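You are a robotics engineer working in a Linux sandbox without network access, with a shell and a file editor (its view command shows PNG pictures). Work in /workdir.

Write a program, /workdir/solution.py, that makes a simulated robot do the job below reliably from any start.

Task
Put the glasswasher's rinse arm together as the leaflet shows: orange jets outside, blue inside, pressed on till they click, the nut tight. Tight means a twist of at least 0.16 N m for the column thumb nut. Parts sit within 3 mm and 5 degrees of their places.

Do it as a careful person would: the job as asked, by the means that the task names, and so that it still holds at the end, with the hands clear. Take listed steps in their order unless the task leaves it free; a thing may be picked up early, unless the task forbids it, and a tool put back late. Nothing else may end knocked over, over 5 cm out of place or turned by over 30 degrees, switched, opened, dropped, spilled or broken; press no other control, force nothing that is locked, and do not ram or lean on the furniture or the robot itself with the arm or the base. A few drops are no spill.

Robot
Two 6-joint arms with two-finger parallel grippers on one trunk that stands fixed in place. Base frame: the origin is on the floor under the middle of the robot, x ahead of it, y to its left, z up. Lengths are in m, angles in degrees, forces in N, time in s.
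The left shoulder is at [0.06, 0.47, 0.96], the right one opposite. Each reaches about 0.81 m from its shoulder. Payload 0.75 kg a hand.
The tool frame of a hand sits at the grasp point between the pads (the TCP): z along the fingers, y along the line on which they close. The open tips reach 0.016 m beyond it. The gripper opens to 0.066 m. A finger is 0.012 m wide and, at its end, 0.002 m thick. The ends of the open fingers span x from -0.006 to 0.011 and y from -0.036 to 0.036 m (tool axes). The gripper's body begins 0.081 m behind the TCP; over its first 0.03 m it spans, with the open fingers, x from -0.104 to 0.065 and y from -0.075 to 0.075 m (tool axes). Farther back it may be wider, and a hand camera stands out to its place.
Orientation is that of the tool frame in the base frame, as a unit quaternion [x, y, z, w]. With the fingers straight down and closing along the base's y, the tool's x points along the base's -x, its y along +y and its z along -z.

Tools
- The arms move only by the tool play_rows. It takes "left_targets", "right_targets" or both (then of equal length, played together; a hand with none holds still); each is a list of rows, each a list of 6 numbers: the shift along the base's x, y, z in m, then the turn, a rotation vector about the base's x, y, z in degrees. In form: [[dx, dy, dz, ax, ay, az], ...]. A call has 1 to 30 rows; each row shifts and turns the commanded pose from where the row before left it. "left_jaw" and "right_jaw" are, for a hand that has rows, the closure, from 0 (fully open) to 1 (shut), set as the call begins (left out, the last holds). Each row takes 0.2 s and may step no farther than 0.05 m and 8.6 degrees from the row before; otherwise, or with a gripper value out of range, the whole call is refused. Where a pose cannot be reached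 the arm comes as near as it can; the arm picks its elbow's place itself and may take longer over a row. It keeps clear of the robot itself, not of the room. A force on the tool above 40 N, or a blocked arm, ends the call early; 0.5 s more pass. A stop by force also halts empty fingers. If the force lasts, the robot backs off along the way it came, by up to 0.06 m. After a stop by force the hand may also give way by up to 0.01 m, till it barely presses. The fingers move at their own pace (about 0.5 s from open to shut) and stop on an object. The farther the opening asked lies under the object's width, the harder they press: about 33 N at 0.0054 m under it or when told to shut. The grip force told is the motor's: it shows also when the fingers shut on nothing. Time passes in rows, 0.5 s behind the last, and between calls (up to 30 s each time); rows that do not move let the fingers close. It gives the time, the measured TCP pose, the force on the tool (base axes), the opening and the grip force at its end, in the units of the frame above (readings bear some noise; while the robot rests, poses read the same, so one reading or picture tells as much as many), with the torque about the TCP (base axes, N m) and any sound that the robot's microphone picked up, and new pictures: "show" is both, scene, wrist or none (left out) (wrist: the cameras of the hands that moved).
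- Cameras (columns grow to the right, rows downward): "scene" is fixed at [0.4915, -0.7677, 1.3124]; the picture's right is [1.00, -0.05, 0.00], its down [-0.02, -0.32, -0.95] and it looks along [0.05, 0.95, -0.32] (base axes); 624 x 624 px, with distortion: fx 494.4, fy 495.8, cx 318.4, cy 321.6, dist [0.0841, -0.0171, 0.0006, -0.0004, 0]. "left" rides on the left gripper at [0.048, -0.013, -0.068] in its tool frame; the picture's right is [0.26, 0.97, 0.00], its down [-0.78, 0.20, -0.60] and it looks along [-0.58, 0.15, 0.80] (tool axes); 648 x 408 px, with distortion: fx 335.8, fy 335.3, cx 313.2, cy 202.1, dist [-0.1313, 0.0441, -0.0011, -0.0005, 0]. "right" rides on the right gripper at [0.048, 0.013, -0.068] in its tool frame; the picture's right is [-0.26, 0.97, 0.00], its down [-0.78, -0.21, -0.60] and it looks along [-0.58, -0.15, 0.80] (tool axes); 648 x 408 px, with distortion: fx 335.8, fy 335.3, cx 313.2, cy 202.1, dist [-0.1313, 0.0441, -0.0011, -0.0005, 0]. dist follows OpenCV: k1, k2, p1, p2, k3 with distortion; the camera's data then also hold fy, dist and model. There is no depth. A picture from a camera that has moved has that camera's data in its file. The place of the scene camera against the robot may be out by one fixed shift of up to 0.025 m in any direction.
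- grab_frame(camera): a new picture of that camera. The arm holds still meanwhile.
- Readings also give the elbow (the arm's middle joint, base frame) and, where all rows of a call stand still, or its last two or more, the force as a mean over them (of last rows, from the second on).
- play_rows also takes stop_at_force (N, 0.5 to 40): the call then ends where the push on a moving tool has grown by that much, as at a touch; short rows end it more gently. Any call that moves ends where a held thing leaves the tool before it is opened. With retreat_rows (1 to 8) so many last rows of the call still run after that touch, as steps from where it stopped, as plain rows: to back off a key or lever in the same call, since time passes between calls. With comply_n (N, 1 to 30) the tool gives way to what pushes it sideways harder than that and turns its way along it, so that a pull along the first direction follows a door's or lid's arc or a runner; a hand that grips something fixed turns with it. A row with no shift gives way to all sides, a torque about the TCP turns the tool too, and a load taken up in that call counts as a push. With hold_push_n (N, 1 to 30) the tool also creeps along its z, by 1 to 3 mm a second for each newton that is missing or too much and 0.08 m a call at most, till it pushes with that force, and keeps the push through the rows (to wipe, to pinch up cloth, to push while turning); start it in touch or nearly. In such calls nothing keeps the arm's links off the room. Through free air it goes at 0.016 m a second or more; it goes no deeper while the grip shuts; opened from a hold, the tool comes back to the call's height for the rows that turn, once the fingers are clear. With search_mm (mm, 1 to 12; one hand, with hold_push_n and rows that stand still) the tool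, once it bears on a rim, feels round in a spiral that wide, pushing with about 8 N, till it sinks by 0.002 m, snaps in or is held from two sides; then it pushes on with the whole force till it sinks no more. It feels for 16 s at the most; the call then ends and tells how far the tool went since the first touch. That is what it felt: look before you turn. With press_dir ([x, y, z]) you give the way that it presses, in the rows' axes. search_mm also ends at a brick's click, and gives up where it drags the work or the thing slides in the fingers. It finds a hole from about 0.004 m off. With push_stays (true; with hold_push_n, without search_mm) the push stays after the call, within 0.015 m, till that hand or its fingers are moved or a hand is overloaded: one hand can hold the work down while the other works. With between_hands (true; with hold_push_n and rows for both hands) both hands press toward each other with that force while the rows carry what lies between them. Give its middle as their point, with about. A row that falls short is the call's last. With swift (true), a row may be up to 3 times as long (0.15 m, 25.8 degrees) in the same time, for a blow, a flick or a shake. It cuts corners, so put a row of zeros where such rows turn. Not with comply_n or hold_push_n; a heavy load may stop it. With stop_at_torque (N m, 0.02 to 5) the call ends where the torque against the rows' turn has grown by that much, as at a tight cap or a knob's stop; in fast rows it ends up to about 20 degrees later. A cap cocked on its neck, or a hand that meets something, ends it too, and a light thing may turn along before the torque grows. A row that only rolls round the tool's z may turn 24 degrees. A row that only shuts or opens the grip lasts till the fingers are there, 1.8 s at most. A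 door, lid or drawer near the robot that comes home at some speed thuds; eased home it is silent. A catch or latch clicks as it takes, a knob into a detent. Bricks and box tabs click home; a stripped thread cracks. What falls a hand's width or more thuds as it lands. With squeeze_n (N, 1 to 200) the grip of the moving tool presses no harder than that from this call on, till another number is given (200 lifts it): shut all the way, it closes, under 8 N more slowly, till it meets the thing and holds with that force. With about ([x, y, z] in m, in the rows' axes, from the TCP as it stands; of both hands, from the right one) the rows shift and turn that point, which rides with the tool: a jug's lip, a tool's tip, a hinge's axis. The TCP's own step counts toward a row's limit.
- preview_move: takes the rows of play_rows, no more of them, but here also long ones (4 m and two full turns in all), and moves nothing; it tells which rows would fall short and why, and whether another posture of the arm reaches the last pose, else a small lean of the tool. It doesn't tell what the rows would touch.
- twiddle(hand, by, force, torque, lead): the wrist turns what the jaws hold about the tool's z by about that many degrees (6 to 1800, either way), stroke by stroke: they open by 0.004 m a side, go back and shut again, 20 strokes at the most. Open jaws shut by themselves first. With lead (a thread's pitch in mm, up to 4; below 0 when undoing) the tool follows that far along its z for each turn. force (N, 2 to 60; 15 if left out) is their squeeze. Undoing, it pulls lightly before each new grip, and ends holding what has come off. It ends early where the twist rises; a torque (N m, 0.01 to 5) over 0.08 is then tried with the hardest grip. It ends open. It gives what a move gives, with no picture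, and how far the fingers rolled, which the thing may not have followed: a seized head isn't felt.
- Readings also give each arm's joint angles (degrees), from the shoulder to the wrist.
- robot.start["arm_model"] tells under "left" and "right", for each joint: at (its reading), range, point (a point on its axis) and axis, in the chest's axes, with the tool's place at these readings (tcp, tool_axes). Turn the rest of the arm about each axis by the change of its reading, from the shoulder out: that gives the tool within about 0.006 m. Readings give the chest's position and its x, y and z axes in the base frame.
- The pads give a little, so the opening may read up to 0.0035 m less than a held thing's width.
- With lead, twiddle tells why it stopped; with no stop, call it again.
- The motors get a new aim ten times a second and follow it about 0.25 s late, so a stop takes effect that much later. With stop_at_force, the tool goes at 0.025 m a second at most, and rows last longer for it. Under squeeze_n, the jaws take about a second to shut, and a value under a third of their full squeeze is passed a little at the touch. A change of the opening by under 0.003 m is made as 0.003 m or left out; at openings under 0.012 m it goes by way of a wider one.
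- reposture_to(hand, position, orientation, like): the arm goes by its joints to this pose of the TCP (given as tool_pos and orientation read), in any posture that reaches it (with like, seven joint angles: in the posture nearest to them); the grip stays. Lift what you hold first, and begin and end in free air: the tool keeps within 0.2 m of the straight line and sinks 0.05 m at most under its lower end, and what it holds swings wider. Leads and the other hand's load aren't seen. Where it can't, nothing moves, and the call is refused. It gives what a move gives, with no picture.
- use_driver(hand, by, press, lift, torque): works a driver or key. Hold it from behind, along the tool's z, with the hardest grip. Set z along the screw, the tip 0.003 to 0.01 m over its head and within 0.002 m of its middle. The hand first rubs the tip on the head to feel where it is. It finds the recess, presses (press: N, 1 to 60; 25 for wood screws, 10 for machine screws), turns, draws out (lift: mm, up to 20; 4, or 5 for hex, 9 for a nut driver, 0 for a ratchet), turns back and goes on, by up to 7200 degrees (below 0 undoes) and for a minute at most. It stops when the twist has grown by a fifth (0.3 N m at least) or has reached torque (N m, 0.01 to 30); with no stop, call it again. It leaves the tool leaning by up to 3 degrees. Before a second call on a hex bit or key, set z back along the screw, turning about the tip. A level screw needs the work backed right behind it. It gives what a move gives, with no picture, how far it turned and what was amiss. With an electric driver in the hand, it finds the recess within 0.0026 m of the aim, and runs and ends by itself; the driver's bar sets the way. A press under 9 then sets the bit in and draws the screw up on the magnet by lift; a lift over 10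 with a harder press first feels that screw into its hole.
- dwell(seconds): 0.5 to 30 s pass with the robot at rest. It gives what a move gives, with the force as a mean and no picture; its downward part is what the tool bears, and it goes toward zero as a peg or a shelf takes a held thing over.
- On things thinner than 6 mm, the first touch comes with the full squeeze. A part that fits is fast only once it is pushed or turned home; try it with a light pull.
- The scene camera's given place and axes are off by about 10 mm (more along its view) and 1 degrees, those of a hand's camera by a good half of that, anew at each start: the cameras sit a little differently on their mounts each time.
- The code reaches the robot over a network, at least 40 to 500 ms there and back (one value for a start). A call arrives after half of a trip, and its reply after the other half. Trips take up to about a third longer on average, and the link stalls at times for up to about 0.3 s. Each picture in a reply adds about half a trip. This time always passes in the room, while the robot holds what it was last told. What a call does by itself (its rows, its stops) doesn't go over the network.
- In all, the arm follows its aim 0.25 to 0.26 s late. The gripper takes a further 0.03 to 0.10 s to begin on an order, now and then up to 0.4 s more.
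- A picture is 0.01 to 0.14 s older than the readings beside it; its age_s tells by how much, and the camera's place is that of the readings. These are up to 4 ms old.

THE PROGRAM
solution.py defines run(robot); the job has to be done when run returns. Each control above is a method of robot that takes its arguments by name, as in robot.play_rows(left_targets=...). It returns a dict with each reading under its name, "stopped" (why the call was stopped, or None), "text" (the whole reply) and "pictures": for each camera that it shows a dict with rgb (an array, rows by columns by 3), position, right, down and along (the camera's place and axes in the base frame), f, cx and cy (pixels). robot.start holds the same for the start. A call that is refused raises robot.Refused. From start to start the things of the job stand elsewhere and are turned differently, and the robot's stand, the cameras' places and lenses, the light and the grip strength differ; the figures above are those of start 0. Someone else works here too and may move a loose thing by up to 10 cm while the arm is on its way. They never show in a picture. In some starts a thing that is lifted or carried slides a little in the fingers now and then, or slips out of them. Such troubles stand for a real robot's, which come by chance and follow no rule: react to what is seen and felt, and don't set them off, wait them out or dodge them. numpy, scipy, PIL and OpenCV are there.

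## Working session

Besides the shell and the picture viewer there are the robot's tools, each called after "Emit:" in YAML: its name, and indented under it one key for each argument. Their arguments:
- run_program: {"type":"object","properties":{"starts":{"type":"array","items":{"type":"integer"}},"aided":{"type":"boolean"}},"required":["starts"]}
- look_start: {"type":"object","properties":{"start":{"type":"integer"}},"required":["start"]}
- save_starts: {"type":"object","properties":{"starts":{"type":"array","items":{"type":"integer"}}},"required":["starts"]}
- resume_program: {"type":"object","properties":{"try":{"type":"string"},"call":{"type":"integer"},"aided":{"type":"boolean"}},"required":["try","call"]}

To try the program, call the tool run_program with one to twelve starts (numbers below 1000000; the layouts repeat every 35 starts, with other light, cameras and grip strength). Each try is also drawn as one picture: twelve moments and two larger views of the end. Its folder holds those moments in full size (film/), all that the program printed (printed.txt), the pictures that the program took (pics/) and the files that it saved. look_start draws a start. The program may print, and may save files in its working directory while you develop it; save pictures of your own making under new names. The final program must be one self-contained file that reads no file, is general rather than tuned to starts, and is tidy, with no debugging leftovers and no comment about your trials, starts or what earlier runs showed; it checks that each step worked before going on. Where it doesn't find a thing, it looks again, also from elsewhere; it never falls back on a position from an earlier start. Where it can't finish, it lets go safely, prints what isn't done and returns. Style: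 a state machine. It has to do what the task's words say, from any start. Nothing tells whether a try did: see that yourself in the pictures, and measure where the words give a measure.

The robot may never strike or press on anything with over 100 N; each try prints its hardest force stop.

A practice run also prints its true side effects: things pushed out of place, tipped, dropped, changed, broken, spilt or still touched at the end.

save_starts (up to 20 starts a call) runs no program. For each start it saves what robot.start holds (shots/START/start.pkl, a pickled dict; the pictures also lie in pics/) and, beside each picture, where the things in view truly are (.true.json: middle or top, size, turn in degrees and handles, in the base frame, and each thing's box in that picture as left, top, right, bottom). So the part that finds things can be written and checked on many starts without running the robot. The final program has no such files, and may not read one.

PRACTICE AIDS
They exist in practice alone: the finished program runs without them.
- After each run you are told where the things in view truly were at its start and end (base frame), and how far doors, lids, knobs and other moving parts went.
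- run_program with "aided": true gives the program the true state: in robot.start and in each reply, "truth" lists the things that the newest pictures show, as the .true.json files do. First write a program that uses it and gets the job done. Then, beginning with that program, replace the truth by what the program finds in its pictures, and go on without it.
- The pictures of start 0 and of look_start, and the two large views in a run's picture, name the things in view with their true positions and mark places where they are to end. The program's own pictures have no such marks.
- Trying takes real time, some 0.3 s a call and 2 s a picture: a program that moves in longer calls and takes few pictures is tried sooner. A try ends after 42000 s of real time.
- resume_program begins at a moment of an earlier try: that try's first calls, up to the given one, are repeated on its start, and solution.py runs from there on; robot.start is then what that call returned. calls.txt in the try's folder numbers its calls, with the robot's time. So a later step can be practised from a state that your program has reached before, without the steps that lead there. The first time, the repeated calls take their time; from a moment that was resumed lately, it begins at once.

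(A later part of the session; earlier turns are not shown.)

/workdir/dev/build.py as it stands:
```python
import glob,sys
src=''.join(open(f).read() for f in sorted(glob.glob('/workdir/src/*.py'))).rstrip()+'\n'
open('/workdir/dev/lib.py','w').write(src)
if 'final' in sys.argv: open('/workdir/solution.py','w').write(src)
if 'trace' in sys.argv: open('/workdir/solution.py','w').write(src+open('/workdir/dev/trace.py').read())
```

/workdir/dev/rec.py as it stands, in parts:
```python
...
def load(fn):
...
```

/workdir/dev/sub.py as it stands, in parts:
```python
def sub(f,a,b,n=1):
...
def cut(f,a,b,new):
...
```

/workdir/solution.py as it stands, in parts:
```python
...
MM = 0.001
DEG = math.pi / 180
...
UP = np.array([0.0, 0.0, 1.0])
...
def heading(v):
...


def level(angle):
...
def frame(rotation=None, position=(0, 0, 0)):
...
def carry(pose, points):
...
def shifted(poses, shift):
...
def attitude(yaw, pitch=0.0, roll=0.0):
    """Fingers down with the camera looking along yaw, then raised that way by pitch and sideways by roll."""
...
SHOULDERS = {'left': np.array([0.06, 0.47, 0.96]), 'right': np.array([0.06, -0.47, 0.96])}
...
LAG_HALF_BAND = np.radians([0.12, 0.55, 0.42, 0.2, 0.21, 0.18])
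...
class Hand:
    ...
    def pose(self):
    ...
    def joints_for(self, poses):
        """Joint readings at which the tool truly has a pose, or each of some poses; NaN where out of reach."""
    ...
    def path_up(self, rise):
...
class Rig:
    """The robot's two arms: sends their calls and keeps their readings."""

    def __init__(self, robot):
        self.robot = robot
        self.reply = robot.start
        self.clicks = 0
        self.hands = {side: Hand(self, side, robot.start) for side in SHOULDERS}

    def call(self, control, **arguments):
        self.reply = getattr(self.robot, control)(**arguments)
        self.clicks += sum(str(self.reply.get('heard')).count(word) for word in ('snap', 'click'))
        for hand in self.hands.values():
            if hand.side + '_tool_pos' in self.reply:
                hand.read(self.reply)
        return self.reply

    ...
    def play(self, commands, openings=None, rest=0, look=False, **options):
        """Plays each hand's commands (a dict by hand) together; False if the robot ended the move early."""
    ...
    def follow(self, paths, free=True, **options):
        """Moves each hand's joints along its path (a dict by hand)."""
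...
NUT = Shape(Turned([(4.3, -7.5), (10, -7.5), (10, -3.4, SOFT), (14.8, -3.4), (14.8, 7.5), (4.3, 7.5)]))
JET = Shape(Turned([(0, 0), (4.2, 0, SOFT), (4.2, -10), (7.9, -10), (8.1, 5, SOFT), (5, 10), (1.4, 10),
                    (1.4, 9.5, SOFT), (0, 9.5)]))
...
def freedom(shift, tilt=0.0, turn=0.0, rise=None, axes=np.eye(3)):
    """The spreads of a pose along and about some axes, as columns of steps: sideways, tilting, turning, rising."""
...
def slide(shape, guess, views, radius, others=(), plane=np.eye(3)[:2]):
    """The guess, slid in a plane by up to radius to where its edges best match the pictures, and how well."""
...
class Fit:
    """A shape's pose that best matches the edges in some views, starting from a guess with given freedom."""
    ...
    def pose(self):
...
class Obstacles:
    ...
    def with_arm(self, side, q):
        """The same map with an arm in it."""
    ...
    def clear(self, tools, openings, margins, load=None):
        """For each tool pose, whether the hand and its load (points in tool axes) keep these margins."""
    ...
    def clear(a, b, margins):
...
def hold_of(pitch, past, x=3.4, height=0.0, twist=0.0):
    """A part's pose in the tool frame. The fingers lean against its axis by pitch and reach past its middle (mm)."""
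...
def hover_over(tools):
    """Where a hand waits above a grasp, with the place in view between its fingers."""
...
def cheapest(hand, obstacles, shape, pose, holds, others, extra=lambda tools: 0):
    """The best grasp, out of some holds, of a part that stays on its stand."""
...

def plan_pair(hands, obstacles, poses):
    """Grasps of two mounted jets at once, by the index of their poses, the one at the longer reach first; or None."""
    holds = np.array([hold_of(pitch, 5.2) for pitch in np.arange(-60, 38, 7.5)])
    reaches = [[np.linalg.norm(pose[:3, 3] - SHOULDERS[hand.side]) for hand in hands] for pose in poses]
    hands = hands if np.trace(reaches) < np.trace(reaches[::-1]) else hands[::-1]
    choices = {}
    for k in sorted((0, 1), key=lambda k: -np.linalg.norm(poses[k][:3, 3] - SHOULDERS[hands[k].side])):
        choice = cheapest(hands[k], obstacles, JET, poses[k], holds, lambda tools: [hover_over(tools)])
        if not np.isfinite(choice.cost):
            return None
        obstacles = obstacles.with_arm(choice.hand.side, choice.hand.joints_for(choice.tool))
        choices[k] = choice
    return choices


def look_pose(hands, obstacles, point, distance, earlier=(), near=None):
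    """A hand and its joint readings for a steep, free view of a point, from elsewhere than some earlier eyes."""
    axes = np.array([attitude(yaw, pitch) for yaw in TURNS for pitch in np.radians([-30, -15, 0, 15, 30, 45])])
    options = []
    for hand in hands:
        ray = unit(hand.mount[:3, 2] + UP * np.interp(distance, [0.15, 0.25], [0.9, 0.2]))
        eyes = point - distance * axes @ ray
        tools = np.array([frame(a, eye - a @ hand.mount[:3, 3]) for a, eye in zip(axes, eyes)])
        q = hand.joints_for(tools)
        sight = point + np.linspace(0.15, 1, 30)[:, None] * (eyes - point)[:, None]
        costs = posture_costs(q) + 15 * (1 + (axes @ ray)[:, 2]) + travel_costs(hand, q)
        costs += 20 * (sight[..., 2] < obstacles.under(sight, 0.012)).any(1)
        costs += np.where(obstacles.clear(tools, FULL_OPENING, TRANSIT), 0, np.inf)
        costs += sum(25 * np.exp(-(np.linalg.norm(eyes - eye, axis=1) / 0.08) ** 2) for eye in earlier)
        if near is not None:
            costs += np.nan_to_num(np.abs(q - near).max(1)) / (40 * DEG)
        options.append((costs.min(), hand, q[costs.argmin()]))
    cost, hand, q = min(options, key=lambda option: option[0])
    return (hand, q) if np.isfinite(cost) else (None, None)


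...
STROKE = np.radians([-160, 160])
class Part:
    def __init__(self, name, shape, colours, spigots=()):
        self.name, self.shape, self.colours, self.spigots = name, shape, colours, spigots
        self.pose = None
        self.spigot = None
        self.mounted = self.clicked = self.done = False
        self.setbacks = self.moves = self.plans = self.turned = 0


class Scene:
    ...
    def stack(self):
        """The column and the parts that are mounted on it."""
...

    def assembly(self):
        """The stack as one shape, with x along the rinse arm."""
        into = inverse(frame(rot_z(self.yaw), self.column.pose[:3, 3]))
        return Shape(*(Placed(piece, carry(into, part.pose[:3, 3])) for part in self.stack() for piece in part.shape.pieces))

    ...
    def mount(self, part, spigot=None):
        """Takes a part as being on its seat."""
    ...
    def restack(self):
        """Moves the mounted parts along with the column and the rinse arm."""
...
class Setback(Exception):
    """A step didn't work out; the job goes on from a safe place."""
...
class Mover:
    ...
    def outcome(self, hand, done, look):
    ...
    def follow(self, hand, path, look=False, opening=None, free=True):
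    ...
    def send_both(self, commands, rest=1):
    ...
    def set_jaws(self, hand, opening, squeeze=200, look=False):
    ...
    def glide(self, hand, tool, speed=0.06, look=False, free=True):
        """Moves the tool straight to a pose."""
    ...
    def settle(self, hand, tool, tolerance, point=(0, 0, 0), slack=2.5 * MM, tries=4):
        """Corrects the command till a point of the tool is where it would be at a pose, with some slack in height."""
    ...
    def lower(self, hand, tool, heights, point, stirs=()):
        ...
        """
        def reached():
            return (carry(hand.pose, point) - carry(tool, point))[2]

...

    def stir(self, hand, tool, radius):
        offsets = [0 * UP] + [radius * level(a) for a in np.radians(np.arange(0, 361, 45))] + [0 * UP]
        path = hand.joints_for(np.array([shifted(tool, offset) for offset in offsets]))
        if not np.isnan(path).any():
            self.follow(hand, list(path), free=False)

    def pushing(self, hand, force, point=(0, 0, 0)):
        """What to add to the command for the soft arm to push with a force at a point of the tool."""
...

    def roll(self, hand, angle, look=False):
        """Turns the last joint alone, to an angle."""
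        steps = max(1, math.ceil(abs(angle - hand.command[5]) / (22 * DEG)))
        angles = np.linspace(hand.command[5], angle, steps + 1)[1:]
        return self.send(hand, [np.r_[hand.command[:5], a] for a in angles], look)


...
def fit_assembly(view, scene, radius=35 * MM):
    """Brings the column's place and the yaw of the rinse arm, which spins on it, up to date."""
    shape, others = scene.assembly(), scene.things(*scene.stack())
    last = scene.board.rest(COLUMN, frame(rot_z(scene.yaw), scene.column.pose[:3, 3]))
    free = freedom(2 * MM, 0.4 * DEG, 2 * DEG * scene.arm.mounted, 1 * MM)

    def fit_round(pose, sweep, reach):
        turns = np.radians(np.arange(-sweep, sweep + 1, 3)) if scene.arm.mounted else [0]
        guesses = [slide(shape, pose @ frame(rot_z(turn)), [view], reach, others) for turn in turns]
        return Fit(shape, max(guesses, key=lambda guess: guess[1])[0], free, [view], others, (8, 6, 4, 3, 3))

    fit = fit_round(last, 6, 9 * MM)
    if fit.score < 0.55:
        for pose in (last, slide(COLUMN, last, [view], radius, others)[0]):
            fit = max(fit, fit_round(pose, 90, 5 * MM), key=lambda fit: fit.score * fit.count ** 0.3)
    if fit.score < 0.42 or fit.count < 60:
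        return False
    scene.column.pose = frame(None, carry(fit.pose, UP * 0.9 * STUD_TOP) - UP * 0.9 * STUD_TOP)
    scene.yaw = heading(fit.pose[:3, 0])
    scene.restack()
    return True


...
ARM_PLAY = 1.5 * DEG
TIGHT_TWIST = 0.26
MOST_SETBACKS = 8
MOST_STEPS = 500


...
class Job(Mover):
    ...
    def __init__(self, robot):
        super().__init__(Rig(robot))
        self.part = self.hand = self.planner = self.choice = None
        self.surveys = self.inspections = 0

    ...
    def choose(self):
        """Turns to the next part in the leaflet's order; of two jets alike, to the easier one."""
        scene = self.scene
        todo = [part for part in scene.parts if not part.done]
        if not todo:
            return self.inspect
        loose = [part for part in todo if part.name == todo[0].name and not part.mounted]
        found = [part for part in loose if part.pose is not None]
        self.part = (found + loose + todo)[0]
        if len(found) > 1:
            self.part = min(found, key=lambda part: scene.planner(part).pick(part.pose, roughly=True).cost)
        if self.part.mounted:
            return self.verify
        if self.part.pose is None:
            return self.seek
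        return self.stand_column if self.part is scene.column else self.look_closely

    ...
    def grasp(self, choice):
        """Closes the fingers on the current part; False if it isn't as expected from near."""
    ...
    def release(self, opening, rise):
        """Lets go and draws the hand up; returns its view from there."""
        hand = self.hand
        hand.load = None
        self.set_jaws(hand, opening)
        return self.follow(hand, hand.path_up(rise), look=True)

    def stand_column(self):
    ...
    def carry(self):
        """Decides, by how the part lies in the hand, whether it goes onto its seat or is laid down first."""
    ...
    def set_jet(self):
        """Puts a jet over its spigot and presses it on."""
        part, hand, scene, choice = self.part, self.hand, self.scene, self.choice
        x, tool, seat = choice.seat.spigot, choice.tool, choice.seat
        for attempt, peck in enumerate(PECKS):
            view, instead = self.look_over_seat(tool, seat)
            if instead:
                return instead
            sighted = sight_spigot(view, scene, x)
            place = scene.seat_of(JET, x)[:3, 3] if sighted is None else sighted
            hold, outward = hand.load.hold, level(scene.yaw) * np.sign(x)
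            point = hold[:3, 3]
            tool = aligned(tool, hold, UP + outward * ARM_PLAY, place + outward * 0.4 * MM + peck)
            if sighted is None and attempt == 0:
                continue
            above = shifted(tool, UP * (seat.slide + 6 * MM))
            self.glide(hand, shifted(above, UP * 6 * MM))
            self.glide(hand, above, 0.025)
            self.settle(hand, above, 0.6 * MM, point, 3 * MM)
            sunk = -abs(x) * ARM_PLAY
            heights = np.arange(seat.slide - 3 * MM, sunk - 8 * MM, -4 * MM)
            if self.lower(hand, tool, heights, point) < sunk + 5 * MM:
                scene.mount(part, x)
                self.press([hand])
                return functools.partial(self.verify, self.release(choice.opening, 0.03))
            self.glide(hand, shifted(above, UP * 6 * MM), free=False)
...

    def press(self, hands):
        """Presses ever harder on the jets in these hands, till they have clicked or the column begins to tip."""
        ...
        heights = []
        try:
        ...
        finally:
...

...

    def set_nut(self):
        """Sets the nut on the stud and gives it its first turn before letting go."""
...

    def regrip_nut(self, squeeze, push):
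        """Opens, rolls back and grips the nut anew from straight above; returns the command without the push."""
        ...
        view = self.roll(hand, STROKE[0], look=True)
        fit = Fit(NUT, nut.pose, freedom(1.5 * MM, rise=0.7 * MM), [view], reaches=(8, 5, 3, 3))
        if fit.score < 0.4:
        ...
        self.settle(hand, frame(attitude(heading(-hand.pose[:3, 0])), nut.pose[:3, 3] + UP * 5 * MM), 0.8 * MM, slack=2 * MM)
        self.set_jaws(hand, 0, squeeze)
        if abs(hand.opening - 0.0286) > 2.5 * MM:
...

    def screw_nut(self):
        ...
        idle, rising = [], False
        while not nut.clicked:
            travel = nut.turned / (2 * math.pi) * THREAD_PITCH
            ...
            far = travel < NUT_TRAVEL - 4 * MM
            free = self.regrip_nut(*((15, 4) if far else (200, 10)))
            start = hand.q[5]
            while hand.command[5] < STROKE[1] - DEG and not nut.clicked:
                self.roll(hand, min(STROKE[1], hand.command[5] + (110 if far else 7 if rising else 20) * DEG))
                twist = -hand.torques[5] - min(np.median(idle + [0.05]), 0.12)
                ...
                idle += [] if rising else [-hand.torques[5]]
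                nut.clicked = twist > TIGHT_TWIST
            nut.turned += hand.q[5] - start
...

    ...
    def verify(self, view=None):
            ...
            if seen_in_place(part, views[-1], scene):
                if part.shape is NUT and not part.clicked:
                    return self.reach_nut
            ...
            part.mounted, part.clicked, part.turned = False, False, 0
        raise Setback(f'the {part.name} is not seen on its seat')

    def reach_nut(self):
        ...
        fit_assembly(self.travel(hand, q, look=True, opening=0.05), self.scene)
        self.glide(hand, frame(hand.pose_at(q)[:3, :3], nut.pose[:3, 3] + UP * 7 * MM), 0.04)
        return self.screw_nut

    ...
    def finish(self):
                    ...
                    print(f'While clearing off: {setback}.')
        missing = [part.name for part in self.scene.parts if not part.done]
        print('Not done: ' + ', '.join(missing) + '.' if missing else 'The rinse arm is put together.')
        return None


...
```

View /workdir/dev/m.png

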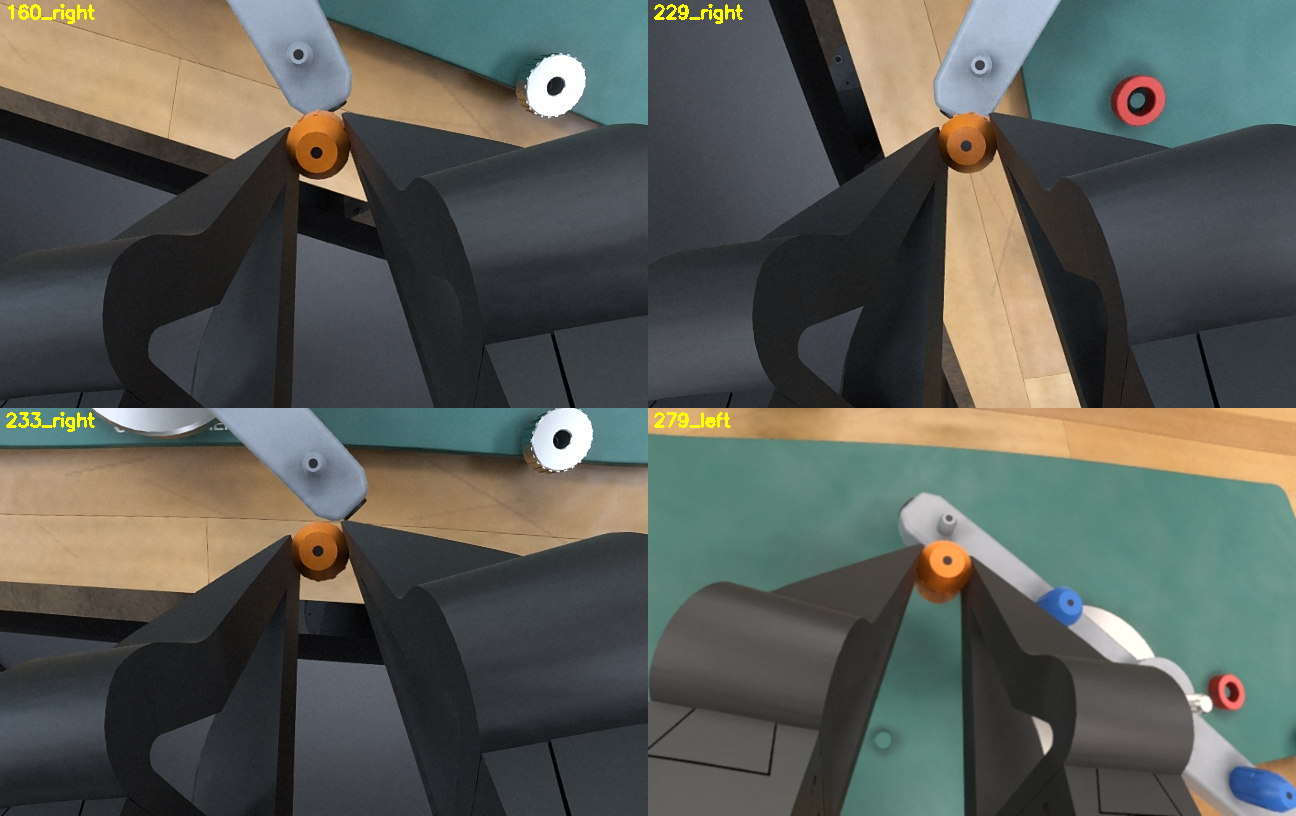

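```bash
cd /workdir && sed -n '150,215p' runs/023_start20/log.txt | cut -c1-175 | grep -v -E "set_jaws|park"; echo ......; sed -n '508,550p' runs/023_start20/log.txt | cut -c1-175 | grep -v -E "set_jaws|park"
```

```text
  80 172s l glide     r1 [581.5 192.9 935.0] F[18 -9 2] w50.7   
  81 173s l settle    r2 [580.1 193.7 932.1] F[22 -9 1] w50.7   
  82 174s l settle    r2 [580.5 194.6 932.1] F[15 -6 -3] w50.7   
  83 175s l settle    r2 [580.5 194.7 932.4] F[12 -6 -3] w50.7   
     settled [-0.0 0.5 -3.3]
  85 178s l glide     r1 [581.8 196.2 940.4] F[-4 1 -6] w40.7   
  86 179s l glide     r6 [578.2 205.3 979.0] F[3 -2 -8] w40.7   
     held [-1.2 -0.1 20.2] p-22.5 ay-0.1 taken [-1.0 0.0 20.1] p-22.4 s0.67 n98 [580.1 199.1 959.8] t0.8   TRUE [582 202 972] y-92 t1
== carry rinse arm t=179 cpu=41
     PLACE left cost 0.9 hold p-23 at [396 74 959] yaw 65 pitch -23 open 58 q[-42 28 68 -19 78 -103] seat col
== thread_on rinse arm t=179 cpu=41
  87 183s l travel    r11 [352.0 121.5 1046.4] F[1 0 3] w40.7   
     held [-1.3 -0.1 20.2] p-22.5 ay-0.1 taken [-1.0 0.0 20.1] p-22.4 s0.56 n98 [349.4 115.5 1027.2] t0.1   TRUE [352 118 1042] y-135 t0
     assembly True [396.0 74.5 911.1] t0.1 [395.9 74.5 911.1] y-0.0 s0.79 n273   TRUE [398 77 960] y-92 t0 
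  88 186s l glide     r6 [401.4 83.8 1032.6] F[-14 12 -7] w40.7   
  89 187s l settle    r2 [402.2 83.1 1032.6] F[-4 5 -1] w40.7   
  90 188s l settle    r2 [399.4 79.2 1032.5] F[1 -1 3] w40.7   
  91 189s l settle    r2 [399.4 79.2 1032.3] F[0 -1 1] w40.7   
  92 190s l settle    r2 [396.8 79.0 1030.0] F[-1 2 -2] w40.7   
     settled [-1.9 -1.5 -3.3]
  93 191s l glide     r3 [401.9 81.5 1018.9] F[12 -12 3] w40.7   
  94 192s l glide     r2 [402.0 80.7 1015.2] F[12 -12 9] w40.7   
  95 193s l glide     r3 [402.2 80.7 1015.1] F[-0 2 13] w40.7   
  96 196s l stir      r11 [402.0 80.6 1015.0] F[10 -6 14] w40.7   
     stirred 1.2 [3.4 0.2 11.8]
  97 199s l stir      r11 [402.1 80.4 1014.9] F[8 -6 13] w40.7   
     stirred 2.2 [3.5 -0.1 11.8]
     lowered [3.9 -0.5 36.9] of [41.2 33.2 25.2 17.2 9.2 -1.0]
  98 200s l glide     r2 [400.4 81.8 1035.2] F[-13 12 -8] w40.7   
!! SETBACK the rinse arm caught on the stud
== recover rinse arm t=200 cpu=42
  99 201s l draw_off  r2 [400.4 82.1 1068.9] F[-14 13 -9] w40.7   
  100 202s l take_command r0 [401.8 80.9 1069.8] F[-15 13 -10] w40.7   
== carry rinse arm t=202 cpu=42
     PLACE left cost 4.3 hold p-23 at [396 74 959] yaw 155 pitch -23 open 58 q[-55 19 83 16 59 145] seat col
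== thread_on rinse arm t=202 cpu=42
  101 208s l travel    r30 [360.6 46.5 1062.6] F[12 -18 5] w40.3   
  102 211s l travel    r11 [350.1 35.9 1044.0] F[-2 3 1] w40.3   
     held [-0.8 0.1 21.1] p-23.4 ay-0.1 taken [-1.0 0.0 20.1] p-22.4 s0.61 n98 [356.8 32.8 1024.2] t0.7   TRUE [360 35 1040] y-40 t1
     assembly True [396.5 74.5 910.6] t0.2 [396.3 74.7 910.6] y-0.0 s0.82 n273   TRUE [398 77 960] y-92 t0 
  103 214s l glide     r5 [391.3 78.6 1030.0] F[10 -16 4] w40.3   
  104 215s l settle    r2 [391.0 78.9 1030.9] F[10 -13 2] w40.3   
  105 216s l settle    r2 [390.6 78.5 1031.1] F[7 -9 -0] w40.3   
  106 217s l settle    r2 [388.9 77.2 1031.2] F[5 -6 -2] w40.3   
     settled [-0.5 -0.8 -2.0]
  107 218s l glide     r3 [392.1 77.4 1022.4] F[1 -3 5] w40.3   
  108 219s l glide     r3 [391.6 77.3 1014.3] F[2 -2 7] w40.3   
  109 220s l glide     r3 [392.0 77.1 1013.8] F[0 -1 15] w40.3   
  110 223s l stir      r11 [389.7 77.7 1011.0] F[6 -8 8] w40.3   
     stirred 1.2 [0.3 -0.2 9.1]
  111 226s l stir      r11 [389.5 77.5 1001.1] F[6 -12 5] w40.3   
     stirred 2.2 [0.1 -0.4 2.0]
  112 227s l glide     r2 [389.3 77.4 998.7] F[1 -2 6] w40.3   
  113 228s l glide     r3 [389.2 77.2 993.8] F[-2 1 9] w40.3   
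  114 231s l stir      r11 [389.2 77.5 987.4] F[2 -5 6] w40.3   
     stirred 1.2 [-0.2 -0.4 5.6]
  115 232s l glide     r3 [389.1 77.5 982.2] F[-4 5 2] w40.3   
  116 235s l stir      r11 [389.3 77.5 978.5] F[3 -5 4] w40.3   
     stirred 1.2 [-0.1 -0.4 6.4]
     lowered [-0.1 -0.5 0.4] of [41.2 33.2 25.2 17.2 9.2 -1.0]
  117 236s l relax     r2 [389.2 77.6 979.0] F[-2 2 -4] w40.3   
  119 239s l release   r5 [390.9 74.9 1023.2] F[0 -1 -6] w58.1   
== verify rinse arm t=239 cpu=43
     assembly True [396.8 74.2 911.1] t0.3 [396.4 74.1 911.1] y139.6 s0.72 n333   TRUE [399 76 960] y-92 t0   TRUE [398 76 973] y-40 t0
......
     held [4.1 0.0 13.8] p-30.2 ay0.1 taken [3.8 -0.0 14.3] p-30.1 s0.86 n59 [410.3 -80.9 961.8] t0.9   TRUE [412 -80 961] y-41 t1
== carry red collar t=525 cpu=55
     PLACE right cost 2.6 hold p-30 at [398 75 991] yaw -101 pitch -30 open 42 q[56 41 44 9 66 155] seat col
== thread_on red collar t=525 cpu=55
  286 528s r travel    r7 [386.1 42.5 1042.4] F[-12 -19 -9] w24.9   
     held [4.1 -0.0 13.9] p-30.1 ay0.1 taken [3.8 -0.0 14.3] p-30.1 s0.83 n59 [388.0 52.8 1032.5] t0.4   TRUE [389 53 1032] y-67 t0
     assembly True [398.4 75.7 912.7] t0.2 [398.6 75.5 912.7] y139.1 s0.80 n449   TRUE [399 76 960] y-93 t0   TRUE [399 76 973] y-40 t0
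  287 529s r glide     r3 [401.3 65.8 1034.1] F[-14 -22 -8] w24.9   
  288 530s r settle    r2 [399.7 66.0 1033.6] F[-4 -8 -4] w24.9   
  289 531s r settle    r2 [394.8 65.9 1026.7] F[-5 -8 -5] w24.9   
  290 532s r settle    r2 [395.3 67.0 1019.2] F[15 23 5] w24.9   
  291 533s r settle    r2 [395.6 66.6 1024.1] F[7 10 -3] w24.9   
     settled [-1.0 1.3 -6.5]
  292 534s r glide     r2 [400.2 66.3 1015.0] F[16 22 8] w24.9   
  293 535s r glide     r2 [400.0 66.8 1011.9] F[15 22 9] w24.9   
  294 536s r glide     r3 [399.8 66.5 1011.9] F[12 18 11] w24.9   
  295 539s r stir      r11 [399.9 66.6 1011.9] F[12 17 12] w24.9   
     stirred 1.2 [3.3 1.3 11.7]
  296 542s r stir      r11 [399.6 65.8 1011.5] F[1 1 3] w24.9   
     stirred 2.2 [3.0 0.6 11.3]
     lowered [3.2 0.7 10.1] of [14.9 6.9 -1.0]
  297 543s r glide     r2 [400.1 66.3 1036.0] F[-15 -21 -8] w24.9   
!! SETBACK the red collar caught on the stud
== recover red collar t=543 cpu=56
  298 544s r draw_off  r2 [396.1 60.6 1074.6] F[15 24 7] w24.9   
  299 545s r take_command r0 [395.5 59.4 1079.1] F[-4 -7 -9] w24.9   
== carry red collar t=545 cpu=56
     PLACE right cost 7.0 hold p-30 at [398 75 991] yaw -146 pitch -30 open 42 q[65 42 41 -19 69 -147] seat col
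== thread_on red collar t=545 cpu=56
  300 552s r travel    r30 [384.7 56.9 1046.6] F[1 2 -3] w24.9   
  301 555s r travel    r14 [377.6 57.8 1039.5] F[13 26 6] w24.9   
     held [3.9 -0.0 14.0] p-30.5 ay0.1 taken [3.8 -0.0 14.3] p-30.1 s0.77 n59 [386.2 63.7 1029.3] t0.7   TRUE [387 64 1029] y-112 t1
     assembly True [398.3 75.7 912.5] t0.3 [398.7 75.5 912.5] y139.1 s0.79 n396   TRUE [399 76 960] y-93 t0   TRUE [399 76 973] y-40 t0
  302 556s r glide     r2 [397.3 66.2 1033.0] F[1 2 3] w24.9   
  303 557s r settle    r2 [392.3 68.9 1032.6] F[-10 -23 -8] w24.9   
  304 558s r settle    r2 [390.7 69.6 1032.5] F[-9 -20 -8] w24.9   
     settled [0.7 -0.0 2.2]
  305 560s r glide     r4 [390.7 71.4 1010.0] F[13 30 7] w24.9   
  306 560s r glide     r1 [390.7 71.2 1009.8] F[12 26 8] w24.9   
  307 562s r glide     r2 [390.6 71.0 1009.6] F[8 19 10] w24.9   
  308 564s r stir      r11 [390.6 70.1 1002.3] F[9 20 6] w24.9   
     stirred 1.2 [0.7 0.4 4.5]
     lowered [0.7 0.6 0.8] of [14.9 6.9 -1.0]
```

```bash
cd /workdir && sed -n '100,237p' src/50_shapes.py; grep -h "lowered" runs/023_*/log.txt | grep -E "of \[(52|41|14)" | awk '{print $4, $6}' | tr -d '[]' | sort -k2,2n -k1,1n | awk '{printf "%s/%s ", $1,$2}'
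```

```text
    def __init__(self, *pieces):
        self.pieces = pieces
        self.chunks = [chunk for piece in pieces for chunk in piece.chunks]
        self.skin = np.vstack(self.chunks)
        self.box = self.skin.min(0), self.skin.max(0)
        self.low, self.high = self.box[0][2], self.box[1][2]
        self.radius = np.hypot(self.skin[:, 0], self.skin[:, 1]).max()

    def hides(self, points, eye):
        """Which of these points (in the part's axes) the part hides from the eye."""
        along = points[:, None] + unit(eye - points)[:, None] * SIGHT_STEPS[:, None]
        near = np.all((along > self.box[0]) & (along < self.box[1]), -1)
        if near.any():
            near[near] = np.any([piece.contains(along[near]) for piece in self.pieces], 0)
        return near.any(1)

    def edges(self, eye):
        return [np.vstack(column) for column in zip(*(edge for piece in self.pieces for edge in piece.edges(eye)))]

    def draw(self, mask, pose, view):
        for chunk in self.chunks:
            outline = cv2.convexHull(np.round(8 * view.project(carry(pose, chunk))).astype(np.int32))
            cv2.fillConvexPoly(mask, outline, 1, shift=3)
        return mask


def washer(radius, bore, height):
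    return Shape(Turned([(bore, -height / 2), (radius, -height / 2), (radius, height / 2), (bore, height / 2)]))


COLUMN = Shape(Turned([(0, 0), (63.8, 0, SOFT), (63.6, 11, SOFT), (61.9, 14), (26, 14), (20, 21, SOFT), (20, 35),
                       (7.3, 36, SOFT), (7.3, 81, SOFT), (4, 85.5, SOFT), (4, 95, SOFT), (3.1, 96), (0, 96)]))
RING = washer(17, 7.45, 11.4)
COLLAR = washer(12.9, 7.5, 9.7)
NUT = Shape(Turned([(4.3, -7.5), (10, -7.5), (10, -3.4, SOFT), (14.8, -3.4), (14.8, 7.5), (4.3, 7.5)]))
JET = Shape(Turned([(0, 0), (4.2, 0, SOFT), (4.2, -10), (7.9, -10), (8.1, 5, SOFT), (5, 10), (1.4, 10),
                    (1.4, 9.5, SOFT), (0, 9.5)]))
SPIGOTS = (-0.125, -0.065, 0.065, 0.125)
HUB = Turned([(8, 0, SOFT), (20.6, 0), (20.6, 26), (8, 26)])
BAR = Bar([(-145.5, -7.5), (-137, -13.5), (137, -13.5), (145.5, -7.5),
           (145.5, 7.5), (137, 13.5), (-137, 13.5), (-145.5, 7.5)], 0.8, 17.4)
SPIGOT = Turned([(0, 17.4), (3.9, 17.4, SOFT), (3.9, 25.2, SOFT), (2.5, 27, SOFT), (1.5, 27), (1.5, 26.5, SOFT), (0, 26.5)])
ARM = Shape(HUB, BAR, *(Placed(SPIGOT, (x, 0, 0)) for x in SPIGOTS))


# ------------------------------------------------------------------ fitting a shape to pictures

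def freedom(shift, tilt=0.0, turn=0.0, rise=None, axes=np.eye(3)):
    """The spreads of a pose along and about some axes, as columns of steps: sideways, tilting, turning, rising."""
    spreads = [shift, shift, shift if rise is None else rise, tilt, tilt, turn]
    return (np.kron(np.eye(2), axes) * spreads)[:, np.nonzero(spreads)[0]]


def seen_edges(shape, pose, view, others=()):
    """The shape's edges that the view shows: their points (part axes), pixels and normals in the picture."""
    eye = carry(inverse(pose), view.eye)
    points, tangents = shape.edges(eye)
    uv = view.project(carry(pose, points))
    keep = view.inside(uv, 3) & (sample(view.hidden, uv) == 0)
    keep[keep] = ~shape.hides(points[keep], eye)
    for other, other_pose in others:
        if np.linalg.norm((other_pose - pose)[:2, 3]) < shape.radius + other.radius + 0.05:
            into = inverse(other_pose)
            keep[keep] = ~other.hides(carry(into @ pose, points[keep]), carry(into, view.eye))
    points, uv = points[keep], uv[keep]
    return points, uv, unit(view.project(carry(pose, points + 1e-4 * tangents[keep])) - uv)[:, ::-1] * [-1, 1]


def slide(shape, guess, views, radius, others=(), plane=np.eye(3)[:2]):
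    """The guess, slid in a plane by up to radius to where its edges best match the pictures, and how well."""
    pitch = 2.5 * min(np.linalg.norm(v.eye - guess[:3, 3]) / v.focal[0] for v in views)
    line = np.arange(-round(radius / pitch), round(radius / pitch) + 1) * pitch
    shifts = np.array([(x, y) for x in line for y in line if math.hypot(x, y) <= radius + pitch]) @ plane
    scores, count = np.zeros(len(shifts)), 1
    for view in views:
        points, uv, normals = seen_edges(shape, guess, view, others)
        keep = slice(None, None, len(points) // 120 + 1)
        doubled = np.c_[normals[keep, 0] ** 2 - normals[keep, 1] ** 2, 2 * normals[keep, 0] * normals[keep, 1]]
        count += len(doubled)
        if len(points):
            moved = view.project(carry(guess, points[keep]).astype(np.float32) + shifts[:, None].astype(np.float32))
            scores += ((sample(view.grain, moved) * doubled).sum(2) * view.inside(moved)).sum(1) / 1000
    best = (scores - np.linalg.norm(shifts, axis=1) / radius).argmax()
    return shifted(guess, shifts[best]), scores[best] / count ** 0.7


class Fit:
    """A shape's pose that best matches the edges in some views, starting from a guess with given freedom."""

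    def __init__(self, shape, guess, free, views, others=(), reaches=(12, 8, 5, 3, 3)):
        self.shape, self.guess, self.free, self.views, self.others = shape, guess, free, views, others
        self.x = np.zeros(free.shape[1])
        self.score, self.count, self.doubt = 0.0, 0, np.full(6, np.inf)
        for reach in reaches:
            if not self.improve(reach):
                return
        self.judge()

    @property
    def pose(self):
        return nudged(self.guess, self.free @ self.x)

    def matches(self, reach):
        pose = self.pose
        for view in self.views:
            points, uv, normals = seen_edges(self.shape, pose, view, self.others)
            if len(points):
                offsets, strengths = nearest_edges(edge_strengths(view, uv, normals, reach + 1), 0.6 * reach)
                yield view, points, uv + offsets[:, None] * normals, normals, offsets, strengths

    def improve(self, reach):
        matches = list(self.matches(reach))
        if not matches:
            return False

        def misfits(x):
            pose = nudged(self.guess, self.free @ x)
            return np.concatenate([((view.project(carry(pose, points)) - found) * normals).sum(1)
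                                   for view, points, found, normals, _, _ in matches])

        value, slopes = slopes_of(misfits, self.x, np.full(len(self.x), 1e-3))
        trust = np.concatenate([np.clip((m[5] - 3) / 15, 0, 1) for m in matches])
        scale, step = 0.25 * reach, np.zeros(len(self.x))
        for widen in (3, 2, 1.4, 1, 1):
            weights = trust / (1 + ((value + slopes @ step) / (scale * widen)) ** 2) ** 2 / (2 * scale) ** 2
            normal = slopes.T @ (slopes * weights[:, None]) + np.eye(len(step))
            step = -np.linalg.solve(normal, slopes.T @ (weights * value) + self.x)
        self.x = self.x + step
        self.doubt = np.sqrt(np.diag(self.free @ np.linalg.inv(normal) @ self.free.T))
        return True

    def judge(self):
        """The score is the share of the shape's visible edges that the pictures bear out."""
        support = [np.clip((m[5] - 3) / 10, 0, 1) * np.exp(-0.5 * (m[4] / 1.2) ** 2) for m in self.matches(3)]
        self.count = sum(map(len, support))
        self.score = float(sum(s.sum() for s in support) / (self.count + 5))


-1.1/14.9 -0.8/14.9 -0.5/14.9 -0.2/14.9 0.8/14.9 0.8/14.9 1.0/14.9 1.6/14.9 2.9/14.9 10.1/14.9 -0.3/41.2 0.2/41.2 0.4/41.2 1.2/41.2 1.2/41.2 1.3/41.2 1.3/41.2 1.8/41.2 2.7/41.2 22.6/41.2 36.9/41.2 -0.4/52.7 -0.2/52.7 -0.1/52.7 -0.1/52.7 0.0/52.7 0.2/52.7 0.2/52.7 1.0/52.7 1.3/52.7 2.3/52.7 
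```

```bash
cd /workdir && cp -r src src_023 && cat dev/sub.py && cd dev && cat > /tmp/e1.py <<'E'
from sub import *
sub(H,"""        self.clicks = 0
""","""        self.latched = 0
""")
sub(H,"""        self.clicks += sum(str(self.reply.get('heard')).count(word) for word in ('snap', 'click'))
""","""        heard = str(self.reply.get('heard'))
        self.latched += heard.count('snap') + heard.count('click') - heard.count('pop')
""")
sub(H,'''"""The robot's two arms: sends their calls and keeps their readings."""''','''"""The robot's two arms: sends their calls, keeps their readings and counts the jets that are heard to latch."""''')
sub(S,"self.mounted = self.clicked = self.done = False","self.mounted = self.tight = self.done = False")
sub(S,'''    def assembly(self):''','''    def jets(self):
        """The mounted jets by colour, the outer ones first."""
        jets = [part for part in self.stack()[::-1] if part.shape is JET]
        return [list(alike) for _, alike in itertools.groupby(jets, key=lambda jet: jet.name)]

    def assembly(self):''')
# planning
cut(P,"def plan_pair(","def look_pose(",'''def plan_press(hands, obstacles, pose):
    """The best grasp of a mounted jet."""
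    holds = np.array([hold_of(pitch, 5.2) for pitch in np.arange(-60, 38, 7.5)])
    choices = [cheapest(hand, obstacles, JET, pose, holds, lambda tools: [hover_over(tools)]) for hand in hands]
    return min(choices, key=lambda choice: choice.cost)


def plan_pair(hands, obstacles, poses):
    """Grasps of two mounted jets at once, by the index of their poses, the one at the longer reach first; or None."""
    reaches = [[np.linalg.norm(pose[:3, 3] - SHOULDERS[hand.side]) for hand in hands] for pose in poses]
    hands = hands if np.trace(reaches) < np.trace(reaches[::-1]) else hands[::-1]
    choices = {}
    for k in sorted((0, 1), key=lambda k: -np.linalg.norm(poses[k][:3, 3] - SHOULDERS[hands[k].side])):
        choice = plan_press([hands[k]], obstacles, poses[k])
        if not np.isfinite(choice.cost):
            return None
        obstacles = obstacles.with_arm(choice.hand.side, choice.hand.joints_for(choice.tool))
        choices[k] = choice
    return choices


''')
# moving
cut(M,"        def reached():","    def stir(",'''        def error():
            return carry(hand.pose, point) - carry(tool, point)

        for height in heights:
            self.glide(hand, shifted(tool, UP * height), 0.025, free=False)
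            aside = np.zeros(2)
            for radius in stirs:
                if error()[2] > height + 4 * MM:
                    aside = np.clip(aside - 0.8 * error()[:2], -4 * MM, 4 * MM)
                    self.stir(hand, shifted(tool, np.r_[aside, max(error()[2] - 12 * MM, -6 * MM)]), radius)
            if error()[2] > height + 4 * MM:
                break
        return error()[2]

''')
sub(M,'''    def roll(self''','''    def let_go(self, hand, opening):
        """Opens the fingers while what is left of the push is taken off, so that they never pull on the part."""
        hand.load = None
        done = self.rig.play({hand: [hand.q + hand.middle]}, {hand: opening}, rest=2, squeeze_n=200)
        self.outcome(hand, done, False)

    def roll(self''')
# seeing
sub(V,"""        return Fit(shape, max(guesses, key=lambda guess: guess[1])[0], free, [view], others, (8, 6, 4, 3, 3))
""","""        guess, _ = max(guesses, key=lambda guess: guess[1] * (1 - 25 * np.linalg.norm((guess[0] - pose)[:3, 3])))
        return Fit(shape, guess, free, [view], others, (8, 6, 4, 3, 3))
""")
sub(V,"if fit.score < 0.42 or fit.count < 60:","if fit.score < (0.42 if fit.count > 60 else 0.5) or fit.count < 28:")
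# job
sub(J,"MOST_SETBACKS = 8\n","MOST_SETBACKS = 8\nMOST_PRESSES = 5\n")
sub(J,"self.surveys = self.inspections = 0","self.surveys = self.presses = self.unheard = self.inspections = 0")
cut(J,"        todo = [part for part in scene.parts if not part.done]\n        if not todo","        if len(found) > 1",'''        if self.unlatched() and all(sum(jet.done for jet in jets) == 2 for jets in scene.jets()):
            return self.press_home
        todo = [part for part in scene.parts if not part.done]
        if not todo:
            return self.inspect
        if self.part is None or self.part.name != todo[0].name:
            self.presses = 0
            for hand in self.hands:
                hand.shunned.clear()
        found = [part for part in todo if part.name == todo[0].name and part.pose is not None and not part.mounted]
        self.part = (found + todo)[0]
''')
sub(J,'''        hand = self.hand
        hand.load = None
        self.set_jaws(hand, opening)
        return self.follow(hand, hand.path_up(rise), look=True)
''','''        self.let_go(self.hand, opening)
        return self.follow(self.hand, self.hand.path_up(rise), look=True)
''')
sub(J,"""        x, tool, seat = choice.seat.spigot, choice.tool, choice.seat
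""","""        x, tool, seat, wanted = choice.seat.spigot, choice.tool, choice.seat, self.rig.latched + 1
""")
sub(J,"""point) < sunk + 5 * MM:
                scene.mount(part, x)
                self.press([hand])""","""point) < sunk + 5 * MM or self.rig.latched >= wanted:
                scene.mount(part, x)
                self.press([hand], wanted)""")
cut(J,"    def press(self, hands):","    def set_nut(",'''    def unlatched(self):
        """How many of the mounted jets have yet to click."""
        return max(0, sum(map(len, self.scene.jets())) - self.rig.latched - self.unheard)

    def press(self, hands, wanted):
        """Presses ever harder on the jets in these hands, till so many are latched or the column begins to tip."""
        starts = {hand: hand.q + hand.middle + hand.sense * LAG_HALF_BAND for hand in hands}
        lopsided = abs(sum(hand.load.part.spigot for hand in hands)) > 0.1
        heights = []

        def push(force):
            self.send_both({hand: [start + self.pushing(hand, -force * UP, hand.load.hold[:3, 3])]
                            for hand, start in starts.items()}, rest=2)
            heights.append([(hand.pose @ hand.load.hold)[2, 3] for hand in hands])
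            return np.subtract(heights[0], heights[-1]).max()

        for force in range(9, 34, 3):
            if self.rig.latched >= wanted or push(force) > (2 if lopsided else 7) * MM or \\
                    max(np.linalg.norm(hand.force) for hand in hands) > 34:
                break
        if heights:
            push(4)

    def press_home(self):
        """Takes the two jets of one colour, one in each hand, and presses on both at once to keep the column level."""
        scene, pairs = self.scene, self.scene.jets()
        jets = pairs[self.presses // 2 % len(pairs)]
        self.part = jets[self.presses % 2]
        self.presses += 1
        if self.presses > MOST_PRESSES:
            self.unheard, self.presses = self.unheard + self.unlatched(), 0
            return self.choose
        obstacles = scene.obstacles(*jets)
        choices = plan_pair(self.hands, obstacles, [jet.pose for jet in jets]) or \\
            {jets.index(self.part): plan_press(self.hands, obstacles, self.part.pose)}
        for index, choice in choices.items():
            self.part = jets[index]
            self.part.done = False
            if not (np.isfinite(choice.cost) and self.grasp(choice)):
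                raise Setback(f'the {self.part.name} could not be gripped on its spigot')
        self.press([choice.hand for choice in choices.values()], self.rig.latched + self.unlatched())
        for choice in choices.values():
            self.hand = choice.hand
            self.release(choice.opening, 0.03)
        scene.restack()
        if self.unlatched():
            raise Setback('a jet has not clicked')
        return self.choose

''')
cut(J,"        fit = Fit(NUT, nut.pose, freedom(1.5","        self.set_jaws(hand, 0, squeeze)",'''        guess = slide(NUT, frame(None, nut.pose[:3, 3]), [view], 7 * MM)[0]
        fit = Fit(NUT, guess, freedom(1.5 * MM, rise=0.7 * MM), [view], reaches=(5, 3, 3))
        if fit.score < 0.4:
            raise Setback('the thumb nut is not where it was')
        nut.pose = fit.pose
        tool = frame(attitude(heading(-hand.pose[:3, 0])), nut.pose[:3, 3] + UP * NUT_GRIP)
        self.settle(hand, tool, 0.8 * MM, slack=1.5 * MM, tries=6)
''')
sub(J,"TIGHT_TWIST = 0.26\n","NUT_GRIP = 8 * MM\nTIGHT_TWIST = 0.26\n")
sub(J,"free = self.regrip_nut(*((15, 4) if far else (200, 10)))\n            start = hand.q[5]\n            while hand.command[5] < STROKE[1] - DEG and not nut.clicked:\n",
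      "free = self.regrip_nut(*((15, 4) if far else (200, 8)))\n            start = hand.q[5]\n            while hand.command[5] < STROKE[1] - DEG and not nut.tight:\n")
sub(J,"while not nut.clicked:","while not nut.tight:")
sub(J,"nut.clicked = twist > TIGHT_TWIST","nut.tight = twist > TIGHT_TWIST")
cut(J,"                if part.shape is NUT and not part.clicked:","        raise Setback(f'the {part.name} is not seen on its seat')",'''                if part.shape is NUT and not part.tight:
                    return self.reach_nut
                part.done = True
                return self.choose
        if located or not (part.tight or part.shape is JET):
            part.mounted, part.tight, part.turned = False, False, 0
''')
sub(J,"nut.pose[:3, 3] + UP * 7 * MM), 0.04)","nut.pose[:3, 3] + UP * (NUT_GRIP + 2 * MM)), 0.04)")
sub(J,"""        missing = [part.name for part in self.scene.parts if not part.done]
""","""        missing = [part.name for part in self.scene.parts if not part.done]
        missing += ['a jet was not heard to click'] * bool(self.unheard or self.unlatched())
""")
E
python /tmp/e1.py && cd .. && python dev/build.py trace && grep -n "clicked\|clicks" solution.py
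```

```text
def sub(f,a,b,n=1):
    f='/workdir/'+f; s=open(f).read(); assert s.count(a)>=1,(f,a); assert n==0 or s.count(a)==n,(f,a,s.count(a)); open(f,'w').write(s.replace(a,b))
def cut(f,a,b,new):
    f='/workdir/'+f; s=open(f).read(); i=s.index(a); j=s.index(b,i); open(f,'w').write(s[:i]+new+s[j:])
H,C,SH,F,P,S,M,V,J,T=['src/'+n+'.py' for n in '30_hand 40_calibration 50_shapes 60_finding 70_planning 75_scene 80_moving 85_seeing 90_job'.split()]+['dev/trace.py']Traceback (most recent call last):
  File "/tmp/e1.py", line 1, in <module>
    from sub import *
ModuleNotFoundError: No module named 'sub'
```

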